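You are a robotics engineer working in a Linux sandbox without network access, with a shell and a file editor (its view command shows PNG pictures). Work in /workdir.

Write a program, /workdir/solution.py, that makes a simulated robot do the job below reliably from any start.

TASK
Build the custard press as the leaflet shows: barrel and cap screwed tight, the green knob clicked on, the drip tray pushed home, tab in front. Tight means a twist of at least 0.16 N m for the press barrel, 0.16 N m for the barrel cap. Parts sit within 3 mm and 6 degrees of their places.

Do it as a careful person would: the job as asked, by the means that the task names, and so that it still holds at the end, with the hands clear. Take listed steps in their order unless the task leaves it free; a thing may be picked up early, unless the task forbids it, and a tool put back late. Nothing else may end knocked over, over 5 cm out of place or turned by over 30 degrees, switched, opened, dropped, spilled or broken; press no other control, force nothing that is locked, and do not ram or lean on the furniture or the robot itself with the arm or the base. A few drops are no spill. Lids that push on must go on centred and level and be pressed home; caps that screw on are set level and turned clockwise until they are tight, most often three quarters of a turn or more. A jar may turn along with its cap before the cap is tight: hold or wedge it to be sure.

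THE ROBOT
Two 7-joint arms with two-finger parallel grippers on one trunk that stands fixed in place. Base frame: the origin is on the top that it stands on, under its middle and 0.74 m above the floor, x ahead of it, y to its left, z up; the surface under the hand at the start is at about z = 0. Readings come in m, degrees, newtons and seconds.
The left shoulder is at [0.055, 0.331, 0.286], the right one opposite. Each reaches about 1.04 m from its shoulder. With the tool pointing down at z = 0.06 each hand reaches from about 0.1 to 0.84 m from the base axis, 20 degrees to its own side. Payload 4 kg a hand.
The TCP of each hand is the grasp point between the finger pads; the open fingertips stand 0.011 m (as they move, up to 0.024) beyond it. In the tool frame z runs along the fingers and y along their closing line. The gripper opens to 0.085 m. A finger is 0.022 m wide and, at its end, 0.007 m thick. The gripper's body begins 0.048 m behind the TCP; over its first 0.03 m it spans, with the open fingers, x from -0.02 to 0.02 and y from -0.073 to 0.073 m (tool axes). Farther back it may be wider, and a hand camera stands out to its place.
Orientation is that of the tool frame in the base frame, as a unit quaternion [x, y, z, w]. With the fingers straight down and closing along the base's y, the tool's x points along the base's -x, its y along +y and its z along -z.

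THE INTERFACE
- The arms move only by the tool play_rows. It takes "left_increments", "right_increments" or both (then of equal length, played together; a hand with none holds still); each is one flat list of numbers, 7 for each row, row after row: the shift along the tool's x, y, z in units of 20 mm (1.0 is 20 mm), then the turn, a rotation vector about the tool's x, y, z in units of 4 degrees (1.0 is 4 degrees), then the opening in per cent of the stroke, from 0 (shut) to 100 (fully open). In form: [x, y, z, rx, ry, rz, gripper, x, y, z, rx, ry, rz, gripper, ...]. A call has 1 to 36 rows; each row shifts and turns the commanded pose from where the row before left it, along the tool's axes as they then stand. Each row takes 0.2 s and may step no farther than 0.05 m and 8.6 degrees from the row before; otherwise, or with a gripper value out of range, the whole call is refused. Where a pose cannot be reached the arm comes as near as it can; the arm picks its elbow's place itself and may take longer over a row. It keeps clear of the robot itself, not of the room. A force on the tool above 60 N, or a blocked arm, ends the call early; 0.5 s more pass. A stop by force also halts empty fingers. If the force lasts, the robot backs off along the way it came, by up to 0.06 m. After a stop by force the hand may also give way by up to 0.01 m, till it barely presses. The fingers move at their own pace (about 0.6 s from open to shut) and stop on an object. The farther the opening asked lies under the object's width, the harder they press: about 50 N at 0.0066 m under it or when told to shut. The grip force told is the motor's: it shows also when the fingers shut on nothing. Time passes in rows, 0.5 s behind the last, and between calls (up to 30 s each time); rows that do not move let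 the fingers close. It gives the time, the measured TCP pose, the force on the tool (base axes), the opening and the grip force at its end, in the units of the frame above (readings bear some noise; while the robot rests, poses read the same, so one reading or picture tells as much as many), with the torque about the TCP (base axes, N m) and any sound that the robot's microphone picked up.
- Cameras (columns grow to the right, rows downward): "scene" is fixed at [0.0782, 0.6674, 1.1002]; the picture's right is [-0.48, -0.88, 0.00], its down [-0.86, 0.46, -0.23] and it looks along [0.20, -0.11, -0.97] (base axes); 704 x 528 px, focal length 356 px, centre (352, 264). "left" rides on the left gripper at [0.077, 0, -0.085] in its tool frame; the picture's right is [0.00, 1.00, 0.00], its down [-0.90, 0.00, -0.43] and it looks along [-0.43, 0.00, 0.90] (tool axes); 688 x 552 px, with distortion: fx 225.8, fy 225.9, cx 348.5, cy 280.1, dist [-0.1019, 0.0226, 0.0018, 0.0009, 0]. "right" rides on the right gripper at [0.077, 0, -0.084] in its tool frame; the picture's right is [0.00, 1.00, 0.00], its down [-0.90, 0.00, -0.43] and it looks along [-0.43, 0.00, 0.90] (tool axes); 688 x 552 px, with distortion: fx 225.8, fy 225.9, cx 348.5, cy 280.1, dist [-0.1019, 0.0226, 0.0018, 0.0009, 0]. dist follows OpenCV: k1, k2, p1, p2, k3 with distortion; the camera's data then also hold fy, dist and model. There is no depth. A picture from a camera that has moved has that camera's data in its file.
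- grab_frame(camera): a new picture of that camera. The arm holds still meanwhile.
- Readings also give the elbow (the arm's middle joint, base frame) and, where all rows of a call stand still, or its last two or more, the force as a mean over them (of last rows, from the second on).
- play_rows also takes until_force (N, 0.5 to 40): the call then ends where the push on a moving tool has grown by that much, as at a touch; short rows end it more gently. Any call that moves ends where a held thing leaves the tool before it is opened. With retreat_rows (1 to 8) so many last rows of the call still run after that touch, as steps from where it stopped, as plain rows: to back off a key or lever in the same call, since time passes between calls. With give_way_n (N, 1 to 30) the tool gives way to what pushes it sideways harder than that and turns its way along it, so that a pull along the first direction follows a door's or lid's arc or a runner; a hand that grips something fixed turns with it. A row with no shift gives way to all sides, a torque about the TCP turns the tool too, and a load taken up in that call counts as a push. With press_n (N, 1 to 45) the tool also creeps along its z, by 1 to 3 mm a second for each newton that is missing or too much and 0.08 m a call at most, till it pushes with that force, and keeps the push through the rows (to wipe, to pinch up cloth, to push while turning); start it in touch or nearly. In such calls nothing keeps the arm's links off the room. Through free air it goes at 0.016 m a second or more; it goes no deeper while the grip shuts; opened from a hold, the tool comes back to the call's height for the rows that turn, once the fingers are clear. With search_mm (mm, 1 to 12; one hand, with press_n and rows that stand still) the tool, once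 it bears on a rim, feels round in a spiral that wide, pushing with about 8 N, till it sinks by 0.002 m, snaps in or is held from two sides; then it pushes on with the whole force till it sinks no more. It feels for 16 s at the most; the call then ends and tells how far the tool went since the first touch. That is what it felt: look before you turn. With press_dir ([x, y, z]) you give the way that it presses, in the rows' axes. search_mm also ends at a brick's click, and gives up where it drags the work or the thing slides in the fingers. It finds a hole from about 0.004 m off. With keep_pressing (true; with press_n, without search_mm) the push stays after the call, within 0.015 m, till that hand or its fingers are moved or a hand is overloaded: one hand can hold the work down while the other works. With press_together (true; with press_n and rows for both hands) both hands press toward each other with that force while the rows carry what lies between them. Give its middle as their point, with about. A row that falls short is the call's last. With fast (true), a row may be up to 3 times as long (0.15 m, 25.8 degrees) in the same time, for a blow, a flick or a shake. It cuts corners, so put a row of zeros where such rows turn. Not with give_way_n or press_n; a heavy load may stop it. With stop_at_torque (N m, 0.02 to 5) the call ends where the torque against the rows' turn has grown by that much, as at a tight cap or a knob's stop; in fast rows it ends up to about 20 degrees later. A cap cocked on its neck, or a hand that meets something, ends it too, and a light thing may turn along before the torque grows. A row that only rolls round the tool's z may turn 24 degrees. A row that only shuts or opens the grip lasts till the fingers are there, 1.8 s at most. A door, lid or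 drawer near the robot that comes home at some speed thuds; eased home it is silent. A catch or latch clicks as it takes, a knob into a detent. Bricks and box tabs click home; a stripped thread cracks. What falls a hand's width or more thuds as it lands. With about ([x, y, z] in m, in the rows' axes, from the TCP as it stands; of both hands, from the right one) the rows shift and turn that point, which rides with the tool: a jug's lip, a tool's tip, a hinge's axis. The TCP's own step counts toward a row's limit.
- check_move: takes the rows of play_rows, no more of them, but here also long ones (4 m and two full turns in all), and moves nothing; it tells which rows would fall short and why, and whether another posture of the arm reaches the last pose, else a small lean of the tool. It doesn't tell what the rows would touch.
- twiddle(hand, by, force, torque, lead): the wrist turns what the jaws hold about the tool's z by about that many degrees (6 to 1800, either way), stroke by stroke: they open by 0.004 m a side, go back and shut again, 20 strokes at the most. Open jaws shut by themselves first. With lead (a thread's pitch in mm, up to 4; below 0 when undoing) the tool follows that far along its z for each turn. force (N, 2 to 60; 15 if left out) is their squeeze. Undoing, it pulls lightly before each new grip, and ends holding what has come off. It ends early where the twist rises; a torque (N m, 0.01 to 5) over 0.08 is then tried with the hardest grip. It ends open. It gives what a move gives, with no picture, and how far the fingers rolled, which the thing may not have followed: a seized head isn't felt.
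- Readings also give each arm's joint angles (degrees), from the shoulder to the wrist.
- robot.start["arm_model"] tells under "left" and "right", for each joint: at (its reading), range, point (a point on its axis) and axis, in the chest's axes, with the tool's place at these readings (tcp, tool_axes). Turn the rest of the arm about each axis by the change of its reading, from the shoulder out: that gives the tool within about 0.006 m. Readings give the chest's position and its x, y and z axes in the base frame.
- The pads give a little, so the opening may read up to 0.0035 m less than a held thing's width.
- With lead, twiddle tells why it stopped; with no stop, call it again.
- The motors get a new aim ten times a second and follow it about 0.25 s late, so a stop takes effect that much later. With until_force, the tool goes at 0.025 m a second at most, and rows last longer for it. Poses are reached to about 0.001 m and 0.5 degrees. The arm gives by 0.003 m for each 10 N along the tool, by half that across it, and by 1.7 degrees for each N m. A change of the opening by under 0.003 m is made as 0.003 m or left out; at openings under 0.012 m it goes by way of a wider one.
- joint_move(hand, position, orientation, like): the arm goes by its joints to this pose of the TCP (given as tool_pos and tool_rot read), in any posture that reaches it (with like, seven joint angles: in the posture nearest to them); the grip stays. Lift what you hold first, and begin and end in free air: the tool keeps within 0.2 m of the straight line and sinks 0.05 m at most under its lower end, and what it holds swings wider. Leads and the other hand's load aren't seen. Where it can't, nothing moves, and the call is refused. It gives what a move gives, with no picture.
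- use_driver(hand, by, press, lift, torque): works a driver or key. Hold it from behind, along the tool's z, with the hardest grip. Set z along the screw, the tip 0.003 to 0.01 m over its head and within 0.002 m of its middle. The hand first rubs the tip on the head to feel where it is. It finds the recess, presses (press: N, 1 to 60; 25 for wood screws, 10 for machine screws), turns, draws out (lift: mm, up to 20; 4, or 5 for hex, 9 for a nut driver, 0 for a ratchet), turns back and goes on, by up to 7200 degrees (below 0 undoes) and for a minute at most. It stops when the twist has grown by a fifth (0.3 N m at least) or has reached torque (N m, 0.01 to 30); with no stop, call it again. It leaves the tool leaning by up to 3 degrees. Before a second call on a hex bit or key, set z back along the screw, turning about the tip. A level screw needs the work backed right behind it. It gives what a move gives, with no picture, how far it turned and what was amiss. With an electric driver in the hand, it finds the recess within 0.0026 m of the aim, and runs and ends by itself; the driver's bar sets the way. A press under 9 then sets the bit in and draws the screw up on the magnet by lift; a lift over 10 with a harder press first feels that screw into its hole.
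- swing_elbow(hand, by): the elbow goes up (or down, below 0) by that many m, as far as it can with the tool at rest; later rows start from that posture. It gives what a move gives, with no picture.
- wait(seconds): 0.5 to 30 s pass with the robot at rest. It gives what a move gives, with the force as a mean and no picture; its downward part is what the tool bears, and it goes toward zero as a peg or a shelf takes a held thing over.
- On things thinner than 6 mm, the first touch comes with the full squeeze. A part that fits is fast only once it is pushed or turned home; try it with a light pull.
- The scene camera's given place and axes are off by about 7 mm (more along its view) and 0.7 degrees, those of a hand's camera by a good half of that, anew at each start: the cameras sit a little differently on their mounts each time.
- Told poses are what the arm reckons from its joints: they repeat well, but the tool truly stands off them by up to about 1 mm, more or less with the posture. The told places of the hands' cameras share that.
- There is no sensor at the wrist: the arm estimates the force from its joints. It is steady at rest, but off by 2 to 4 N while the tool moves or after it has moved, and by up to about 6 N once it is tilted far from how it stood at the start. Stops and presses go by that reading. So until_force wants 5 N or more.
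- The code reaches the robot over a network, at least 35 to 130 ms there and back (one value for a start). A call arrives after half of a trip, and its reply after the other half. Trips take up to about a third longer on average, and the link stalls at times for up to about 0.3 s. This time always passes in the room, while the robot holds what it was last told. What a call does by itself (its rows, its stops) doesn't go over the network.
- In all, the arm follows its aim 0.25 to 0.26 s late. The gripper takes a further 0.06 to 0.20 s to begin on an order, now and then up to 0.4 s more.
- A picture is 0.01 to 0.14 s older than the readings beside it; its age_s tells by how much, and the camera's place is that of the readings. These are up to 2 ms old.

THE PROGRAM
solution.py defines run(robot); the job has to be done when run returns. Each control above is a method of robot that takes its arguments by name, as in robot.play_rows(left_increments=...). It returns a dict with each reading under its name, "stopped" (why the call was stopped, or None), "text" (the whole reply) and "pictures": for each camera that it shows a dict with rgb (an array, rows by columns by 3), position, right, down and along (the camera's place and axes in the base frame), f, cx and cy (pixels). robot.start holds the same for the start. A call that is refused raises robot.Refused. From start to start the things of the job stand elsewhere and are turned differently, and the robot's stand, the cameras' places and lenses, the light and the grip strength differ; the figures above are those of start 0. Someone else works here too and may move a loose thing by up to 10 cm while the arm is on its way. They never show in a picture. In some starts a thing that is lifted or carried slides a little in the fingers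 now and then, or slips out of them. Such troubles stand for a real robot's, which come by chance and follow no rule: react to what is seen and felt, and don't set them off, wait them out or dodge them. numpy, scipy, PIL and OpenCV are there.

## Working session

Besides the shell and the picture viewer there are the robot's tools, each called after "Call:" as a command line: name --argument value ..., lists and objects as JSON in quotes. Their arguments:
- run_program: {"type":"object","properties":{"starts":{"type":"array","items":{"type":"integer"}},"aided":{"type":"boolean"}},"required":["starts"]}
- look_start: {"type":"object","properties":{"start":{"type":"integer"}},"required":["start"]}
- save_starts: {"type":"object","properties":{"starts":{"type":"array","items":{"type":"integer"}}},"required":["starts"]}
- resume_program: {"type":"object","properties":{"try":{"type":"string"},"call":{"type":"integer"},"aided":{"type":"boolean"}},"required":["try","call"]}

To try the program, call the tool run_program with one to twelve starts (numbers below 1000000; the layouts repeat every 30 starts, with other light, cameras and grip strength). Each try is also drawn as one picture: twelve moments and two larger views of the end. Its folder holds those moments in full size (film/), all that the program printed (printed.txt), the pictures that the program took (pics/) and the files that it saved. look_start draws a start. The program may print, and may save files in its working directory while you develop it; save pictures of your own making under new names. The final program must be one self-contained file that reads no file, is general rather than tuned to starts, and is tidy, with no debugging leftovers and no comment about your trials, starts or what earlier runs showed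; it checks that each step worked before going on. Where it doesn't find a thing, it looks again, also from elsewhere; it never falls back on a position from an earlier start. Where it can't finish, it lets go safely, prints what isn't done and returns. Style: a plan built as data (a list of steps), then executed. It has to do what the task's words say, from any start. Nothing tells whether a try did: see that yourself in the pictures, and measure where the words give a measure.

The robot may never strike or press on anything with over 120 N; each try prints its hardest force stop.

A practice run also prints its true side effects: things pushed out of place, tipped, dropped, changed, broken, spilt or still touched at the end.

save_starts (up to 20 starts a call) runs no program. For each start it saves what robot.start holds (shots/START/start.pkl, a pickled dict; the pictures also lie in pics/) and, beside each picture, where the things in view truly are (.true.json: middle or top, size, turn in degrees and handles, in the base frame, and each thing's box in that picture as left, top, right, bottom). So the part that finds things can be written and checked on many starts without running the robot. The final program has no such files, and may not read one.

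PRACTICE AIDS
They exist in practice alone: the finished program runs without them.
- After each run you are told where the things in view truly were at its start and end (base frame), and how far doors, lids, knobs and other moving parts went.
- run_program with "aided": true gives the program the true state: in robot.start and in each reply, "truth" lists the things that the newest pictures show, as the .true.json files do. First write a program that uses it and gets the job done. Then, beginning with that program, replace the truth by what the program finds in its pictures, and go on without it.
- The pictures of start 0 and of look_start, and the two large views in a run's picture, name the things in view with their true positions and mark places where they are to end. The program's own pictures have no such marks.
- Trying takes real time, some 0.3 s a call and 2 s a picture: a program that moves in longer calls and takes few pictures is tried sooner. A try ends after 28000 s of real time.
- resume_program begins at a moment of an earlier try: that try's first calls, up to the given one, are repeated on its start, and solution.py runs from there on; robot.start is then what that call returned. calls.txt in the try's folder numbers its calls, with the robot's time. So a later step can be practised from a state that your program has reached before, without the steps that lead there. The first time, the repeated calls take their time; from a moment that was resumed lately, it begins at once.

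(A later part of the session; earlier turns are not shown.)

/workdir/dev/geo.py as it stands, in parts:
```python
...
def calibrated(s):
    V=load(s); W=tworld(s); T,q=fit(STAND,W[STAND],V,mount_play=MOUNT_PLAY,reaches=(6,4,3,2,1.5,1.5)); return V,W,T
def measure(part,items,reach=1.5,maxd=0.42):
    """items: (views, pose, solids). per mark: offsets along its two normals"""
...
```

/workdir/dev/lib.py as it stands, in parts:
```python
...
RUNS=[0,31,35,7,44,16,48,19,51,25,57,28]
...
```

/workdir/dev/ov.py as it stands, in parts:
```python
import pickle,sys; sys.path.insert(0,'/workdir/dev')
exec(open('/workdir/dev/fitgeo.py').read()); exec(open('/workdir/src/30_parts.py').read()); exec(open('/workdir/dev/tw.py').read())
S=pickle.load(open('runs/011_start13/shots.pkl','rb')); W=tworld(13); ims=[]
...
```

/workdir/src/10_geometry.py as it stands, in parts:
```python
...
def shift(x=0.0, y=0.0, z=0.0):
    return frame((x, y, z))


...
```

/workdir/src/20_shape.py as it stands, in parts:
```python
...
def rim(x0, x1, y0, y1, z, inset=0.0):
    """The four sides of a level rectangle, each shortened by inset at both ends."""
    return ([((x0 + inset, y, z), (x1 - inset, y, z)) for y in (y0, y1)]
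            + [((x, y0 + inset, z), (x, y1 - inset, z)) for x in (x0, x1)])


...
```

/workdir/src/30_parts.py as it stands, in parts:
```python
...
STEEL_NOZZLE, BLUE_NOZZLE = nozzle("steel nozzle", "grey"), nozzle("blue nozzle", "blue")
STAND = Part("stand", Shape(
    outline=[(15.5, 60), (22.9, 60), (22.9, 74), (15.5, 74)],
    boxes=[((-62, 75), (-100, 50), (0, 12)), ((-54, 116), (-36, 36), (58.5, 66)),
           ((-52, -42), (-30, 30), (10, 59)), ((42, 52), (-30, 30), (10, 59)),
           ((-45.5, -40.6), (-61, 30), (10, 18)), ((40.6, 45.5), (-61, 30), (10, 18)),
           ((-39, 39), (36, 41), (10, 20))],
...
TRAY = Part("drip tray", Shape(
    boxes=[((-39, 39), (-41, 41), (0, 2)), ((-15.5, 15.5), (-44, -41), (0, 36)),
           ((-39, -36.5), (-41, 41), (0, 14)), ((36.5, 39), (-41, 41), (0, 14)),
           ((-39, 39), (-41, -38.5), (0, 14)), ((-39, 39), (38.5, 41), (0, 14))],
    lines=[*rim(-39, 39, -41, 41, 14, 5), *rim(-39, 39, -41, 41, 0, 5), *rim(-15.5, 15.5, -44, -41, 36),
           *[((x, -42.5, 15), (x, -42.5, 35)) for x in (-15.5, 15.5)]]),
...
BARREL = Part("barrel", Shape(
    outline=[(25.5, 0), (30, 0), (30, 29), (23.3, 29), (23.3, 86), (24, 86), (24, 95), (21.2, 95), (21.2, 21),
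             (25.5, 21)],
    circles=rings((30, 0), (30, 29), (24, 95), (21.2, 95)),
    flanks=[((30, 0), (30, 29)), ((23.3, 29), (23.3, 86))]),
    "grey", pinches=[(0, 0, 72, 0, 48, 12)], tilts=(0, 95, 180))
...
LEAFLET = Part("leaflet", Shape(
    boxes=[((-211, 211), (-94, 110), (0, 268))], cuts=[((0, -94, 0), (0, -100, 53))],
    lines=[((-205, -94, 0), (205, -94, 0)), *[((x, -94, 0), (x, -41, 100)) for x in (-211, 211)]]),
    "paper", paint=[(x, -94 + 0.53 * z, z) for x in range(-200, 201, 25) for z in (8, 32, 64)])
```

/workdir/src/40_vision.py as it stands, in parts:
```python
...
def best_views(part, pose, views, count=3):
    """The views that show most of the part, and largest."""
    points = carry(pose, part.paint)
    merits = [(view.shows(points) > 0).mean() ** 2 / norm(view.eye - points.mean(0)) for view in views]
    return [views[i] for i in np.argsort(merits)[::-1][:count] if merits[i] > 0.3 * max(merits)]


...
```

View /workdir/v/a.png

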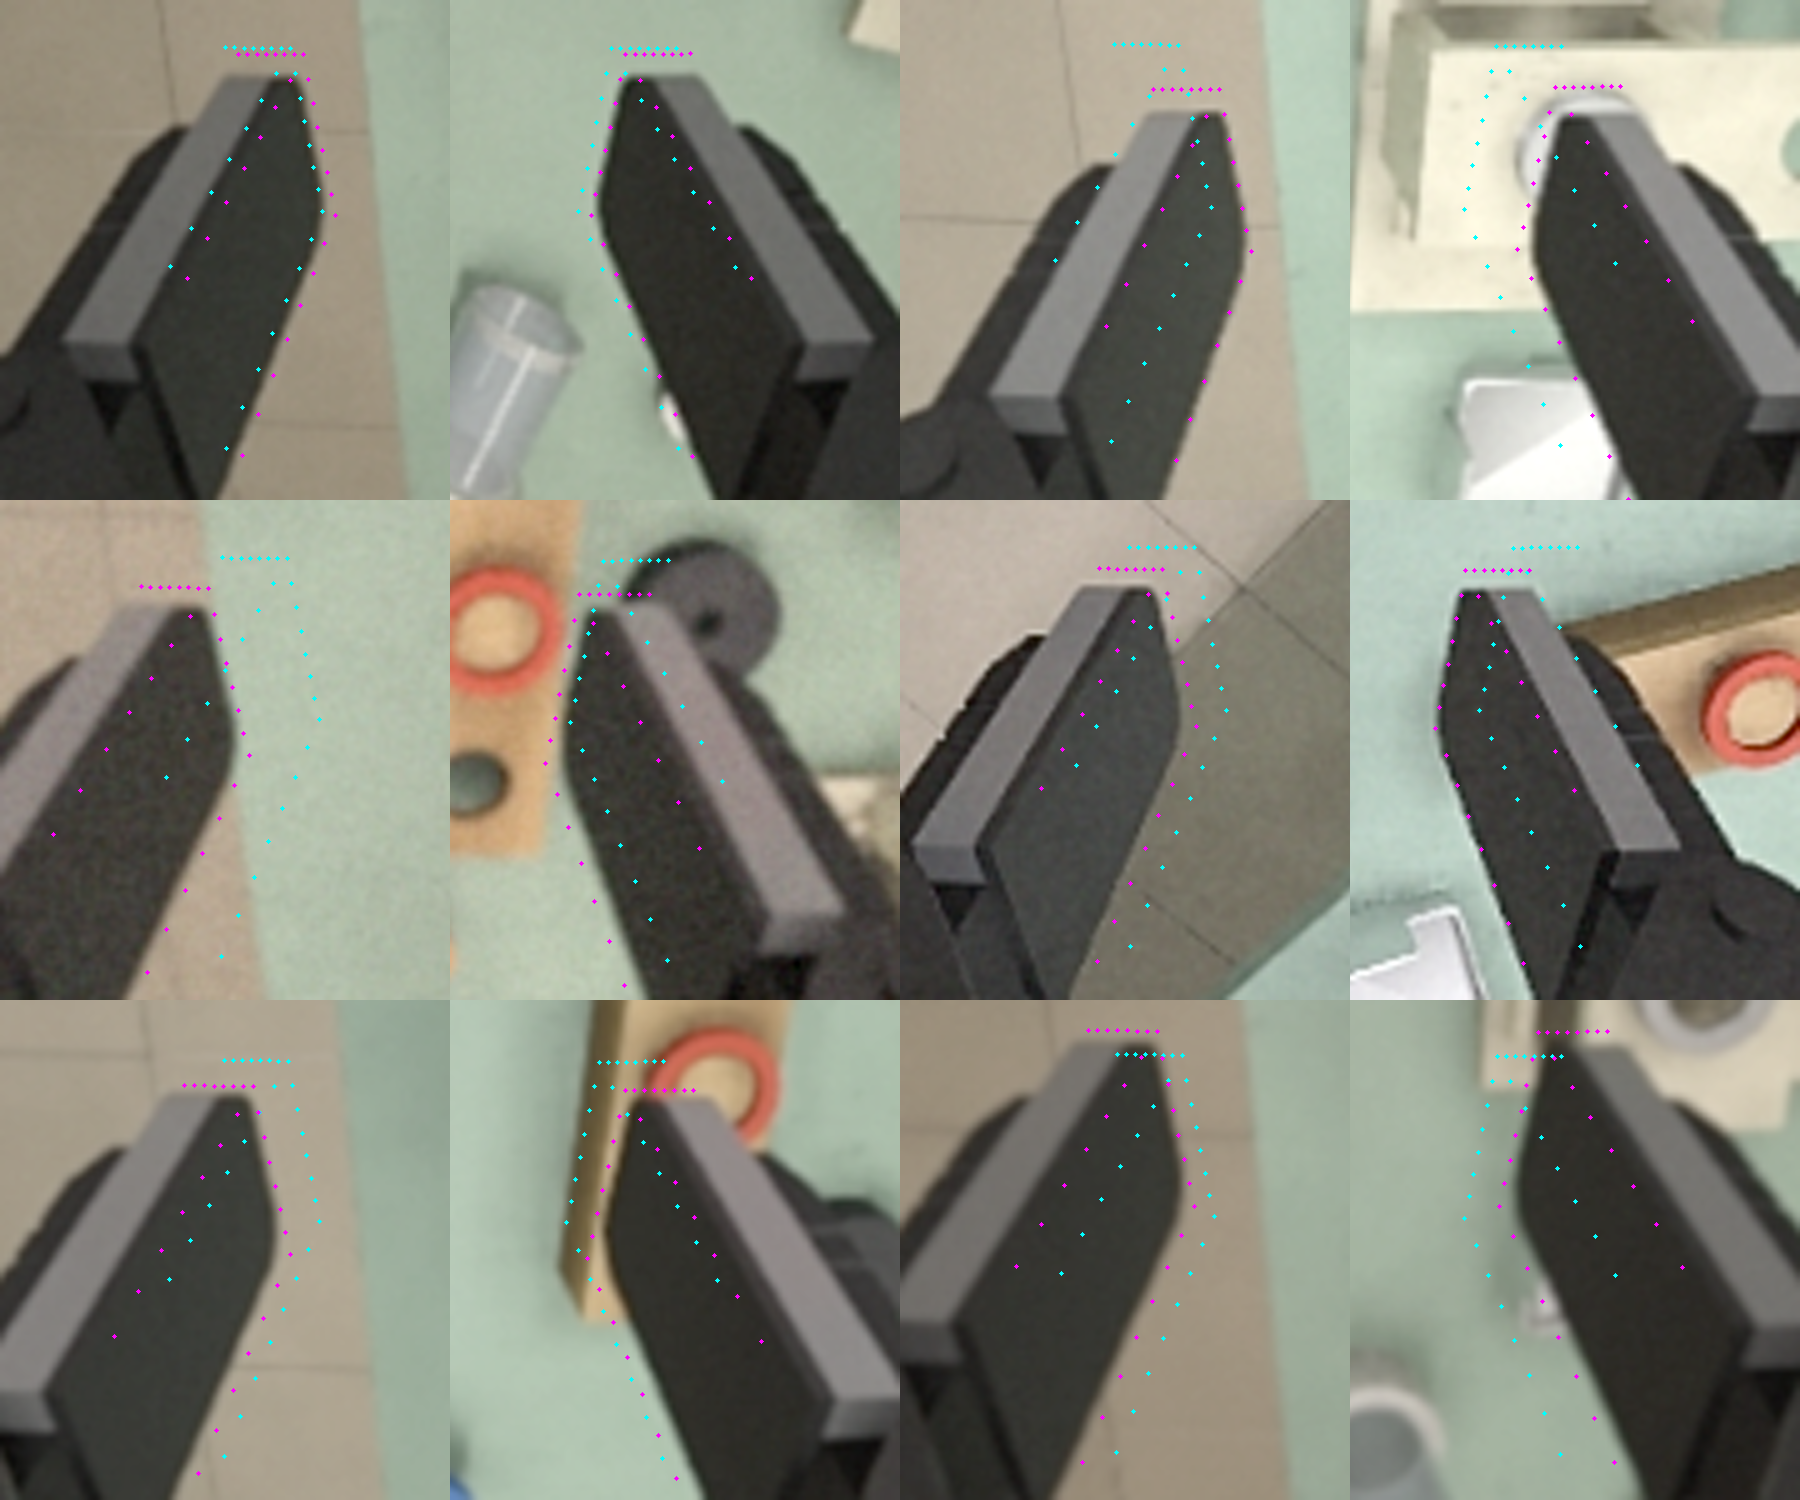

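```bash
cd /workdir && python - <<'E'
p='/workdir/src/30_parts.py'; s=open(p).read()
s=s.replace('''*rim(-39, 39, -41, 41, 0, 5), *rim(-15.5, 15.5, -44, -41, 36),''','''*rim(-36.5, 36.5, -38.5, 38.5, 14, 5), *rim(-36.5, 36.5, -38.5, 38.5, 2, 5),
           *rim(-15.5, 15.5, -44, -41, 36),''')
open(p,'w').write(s)
E
cat > dev/g4.py <<'E'
exec(open('/workdir/dev/geo.py').read())
D=[calibrated(s) for s in RUNS]
for p in [globals()[a] for a in sys.argv[1:]]:
    items=[]
    for V,W,T in D:
        if p not in W or p is STEEL_NOZZLE and W[p][2,2]<0.9: continue
        U=shift(*(T[:2,3]-W[STAND][:2,3]))@W[p]; sol=[(q.shape,W[q]) for q in W if q is not p and q is not LEAFLET]
        U,q=fit(p,U,best_views(p,U,V,6),sol,reaches=(3,2,1.5))
        if q>0.4: items.append((V,U,sol))
    print(p.name,len(items)); measure(p,items,maxd=0.36 if p in(TRAY,BARREL) else 0.42)
E
python dev/g4.py TRAY BARREL PISTON CAP > v/1.txt & python dev/g4.py BLUE_NOZZLE STEEL_NOZZLE RING COLLAR KNOB HOLDER > v/2.txt; wait; cat v/1.txt v/2.txt
```

```text
drip tray 12
l [-34. -41.  14.  34. -41.  14.] n 71 clear 0.59 d [0.32 0.15] mad 0.22
l [-34.  41.  14.  34.  41.  14.] n 70 clear 0.97 d [-0.32  0.07] mad 0.57
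l [-39. -36.  14. -39.  36.  14.] n 80 clear 1.00 d [ 0.27 -0.12] mad 0.35
l [ 39. -36.  14.  39.  36.  14.] n 51 clear 0.99 d [-0.67  0.18] mad 0.14
l [-31.5 -38.5  14.   31.5 -38.5  14. ] n 60 clear 1.00 d [-0.2 -0.4] mad 0.07
l [-31.5  38.5  14.   31.5  38.5  14. ] n 56 clear 1.00 d [-0.02  0.1 ] mad 0.08
l [-36.5 -33.5  14.  -36.5  33.5  14. ] n 63 clear 1.00 d [-0.06  0.04] mad 0.13
l [ 36.5 -33.5  14.   36.5  33.5  14. ] n 42 clear 1.00 d [-0.02  0.02] mad 0.14
l [-31.5 -38.5   2.   31.5 -38.5   2. ] n 301 clear 0.86 d [0.37 0.42] mad 0.67
l [-31.5  38.5   2.   31.5  38.5   2. ] n 80 clear 0.79 d [-0.14  0.02] mad 0.26
l [-36.5 -33.5   2.  -36.5  33.5   2. ] n 17 clear 0.93 d [-0.51  0.29] mad 0.09
l [ 36.5 -33.5   2.   36.5  33.5   2. ] n 396 clear 0.97 d [0.19 0.91] mad 0.42
l [-15.5 -44.   36.   15.5 -44.   36. ] n 49 clear 0.66 d [0.4  0.19] mad 0.24
l [-15.5 -41.   36.   15.5 -41.   36. ] n 50 clear 1.00 d [-0.05 -0.24] mad 0.24
l [-15.5 -44.   36.  -15.5 -41.   36. ] n 29 clear 0.89 d [-0.06 -0.05] mad 0.35
l [ 15.5 -44.   36.   15.5 -41.   36. ] n 26 clear 0.78 d [-0.13  0.02] mad 0.19
l [-15.5 -42.5  15.  -15.5 -42.5  35. ] n 141 clear 0.66 d [-0.1   0.53] mad 0.50
l [ 15.5 -42.5  15.   15.5 -42.5  35. ] n 36 clear 0.67 d [-0.07  0.  ] mad 0.23
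barrel 12
c [ 0.  0. 30.  0.] n 288 clear 0.47 d [-0.08  0.38] mad 0.50
c [ 0.  0. 30. 29.] n 358 clear 0.84 d [-0.24 -1.05] mad 0.34
c [ 0.  0. 24. 95.] n 245 clear 0.69 d [-0.11 -0.26] mad 0.44
c [ 0.   0.  21.2 95. ] n 177 clear 0.61 d [0.06 0.  ] mad 0.60
f [30.  0. 30. 29.] n 133 clear 0.64 d [-0.19 -0.  ] mad 0.43
f [23.3 29.  23.3 86. ] n 308 clear 0.74 d [ 0.14 -0.  ] mad 0.35
piston 12
c [ 0.   0.  20.5  0. ] n 382 clear 0.73 d [-0.35 -0.18] mad 0.70
c [ 0.   0.  20.5 12. ] n 773 clear 0.93 d [-0.2   1.29] mad 0.22
c [  0.   0.   5. 124.] n 193 clear 0.74 d [-0.1  -0.59] mad 0.64
f [20.5  0.  20.5 12. ] n 134 clear 0.77 d [-0.39 -0.  ] mad 0.37
f [  5.  14.   5. 124.] n 1311 clear 0.87 d [-0.06 -0.  ] mad 0.14
barrel cap 12
c [ 0.   0.  29.5  0. ] n 883 clear 0.99 d [-0.24  0.41] mad 0.27
c [ 0.   0.  29.5 18. ] n 1697 clear 0.96 d [-0.27 -0.33] mad 0.22
c [ 0.   0.   5.8 18. ] n 493 clear 0.97 d [ 0.39 -0.04] mad 0.36
f [29.5  0.  29.5 18. ] n 265 clear 0.93 d [ 0.09 -0.  ] mad 0.21
blue nozzle 12
c [ 0.   0.  23.5 33. ] n 676 clear 0.96 d [-0.02  0.05] mad 0.20
c [ 0.   0.  23.5 25. ] n 251 clear 0.79 d [-0.1   0.13] mad 0.20
c [ 0.  0. 15. 36.] n 288 clear 0.74 d [ 0.09 -0.56] mad 0.50
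c [ 0.  0. 11. 36.] n 190 clear 1.00 d [-0.18  0.22] mad 0.19
c [0. 0. 8. 0.] n 49 clear 0.57 d [-0.28  0.19] mad 0.32
f [ 8.  0. 14. 12.] n 51 clear 0.38 d [-0.41  0.  ] mad 0.27
f [14. 12. 14. 25.] none
f [23.5 25.  23.5 33. ] n 61 clear 0.94 d [-0.03  0.  ] mad 0.17
steel nozzle 7
c [ 0.   0.  23.5 33. ] n 282 clear 0.82 d [0.01 0.07] mad 0.15
c [ 0.   0.  23.5 25. ] n 113 clear 0.85 d [-0.07 -0.08] mad 0.19
c [ 0.  0. 15. 36.] n 108 clear 0.83 d [ 0.16 -0.45] mad 0.51
c [ 0.  0. 11. 36.] n 65 clear 1.00 d [-0.2   0.07] mad 0.14
c [0. 0. 8. 0.] n 30 clear 0.55 d [-0.05  0.01] mad 0.15
f [ 8.  0. 14. 12.] n 34 clear 0.39 d [-0.27  0.  ] mad 0.14
f [14. 12. 14. 25.] none
f [23.5 25.  23.5 33. ] n 23 clear 0.88 d [-0.13 -0.  ] mad 0.24
seal ring 12
c [ 0.   0.  23.5  6. ] n 858 clear 0.93 d [-0.18 -0.02] mad 0.25
c [ 0.   0.  23.5  0. ] n 266 clear 0.78 d [-0.08  0.41] mad 0.38
c [ 0.  0. 16.  6.] n 540 clear 0.95 d [ 0.04 -0.14] mad 0.47
c [ 0.  0. 16.  0.] n 153 clear 0.88 d [0.47 0.28] mad 0.44
collar 12
c [ 0.  0. 12.  0.] n 342 clear 0.94 d [-0.29  0.51] mad 0.23
c [ 0.  0. 12. 20.] n 754 clear 0.97 d [-0.18 -0.13] mad 0.21
c [ 0.   0.   5.8 20. ] n 444 clear 1.00 d [-0.25 -0.23] mad 0.23
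c [0.  0.  5.8 0. ] n 59 clear 0.49 d [-0.01 -0.02] mad 0.31
f [12.  0. 12. 20.] n 377 clear 0.92 d [-0.23 -0.  ] mad 0.22
knob 12
c [ 0.   0.  11.6  0. ] n 93 clear 0.75 d [-0.    0.27] mad 0.22
c [ 0.  0. 21. 19.] n 185 clear 0.77 d [-0.15 -0.63] mad 0.24
c [ 0.  0. 21. 28.] n 281 clear 0.89 d [-0.07 -0.01] mad 0.19
c [ 0.  0. 16. 32.] n 234 clear 0.23 d [0.27 0.01] mad 0.49
f [11.6  0.  11.6 15. ] n 10 clear 0.74 d [0.31 0.  ] mad 0.21
f [21. 19. 21. 28.] n 31 clear 0.95 d [-0.11  0.  ] mad 0.09
ring holder 9
c [-68.   0.  15.  36.] n 275 clear 0.95 d [ 0.54 -0.15] mad 0.23
c [68.  0. 15. 36.] n 345 clear 0.97 d [ 0.7  -0.22] mad 0.25
l [-97. -30.  36.  97. -30.  36.] n 557 clear 0.95 d [-0.09 -0.87] mad 0.17
l [-97.  30.  36.  97.  30.  36.] n 676 clear 0.93 d [-0.28 -0.93] mad 0.18
l [-100.  -27.   36. -100.   27.   36.] n 144 clear 0.92 d [0.28 0.12] mad 0.29
l [100. -27.  36. 100.  27.  36.] n 212 clear 0.94 d [-0.18 -0.41] mad 0.24
```

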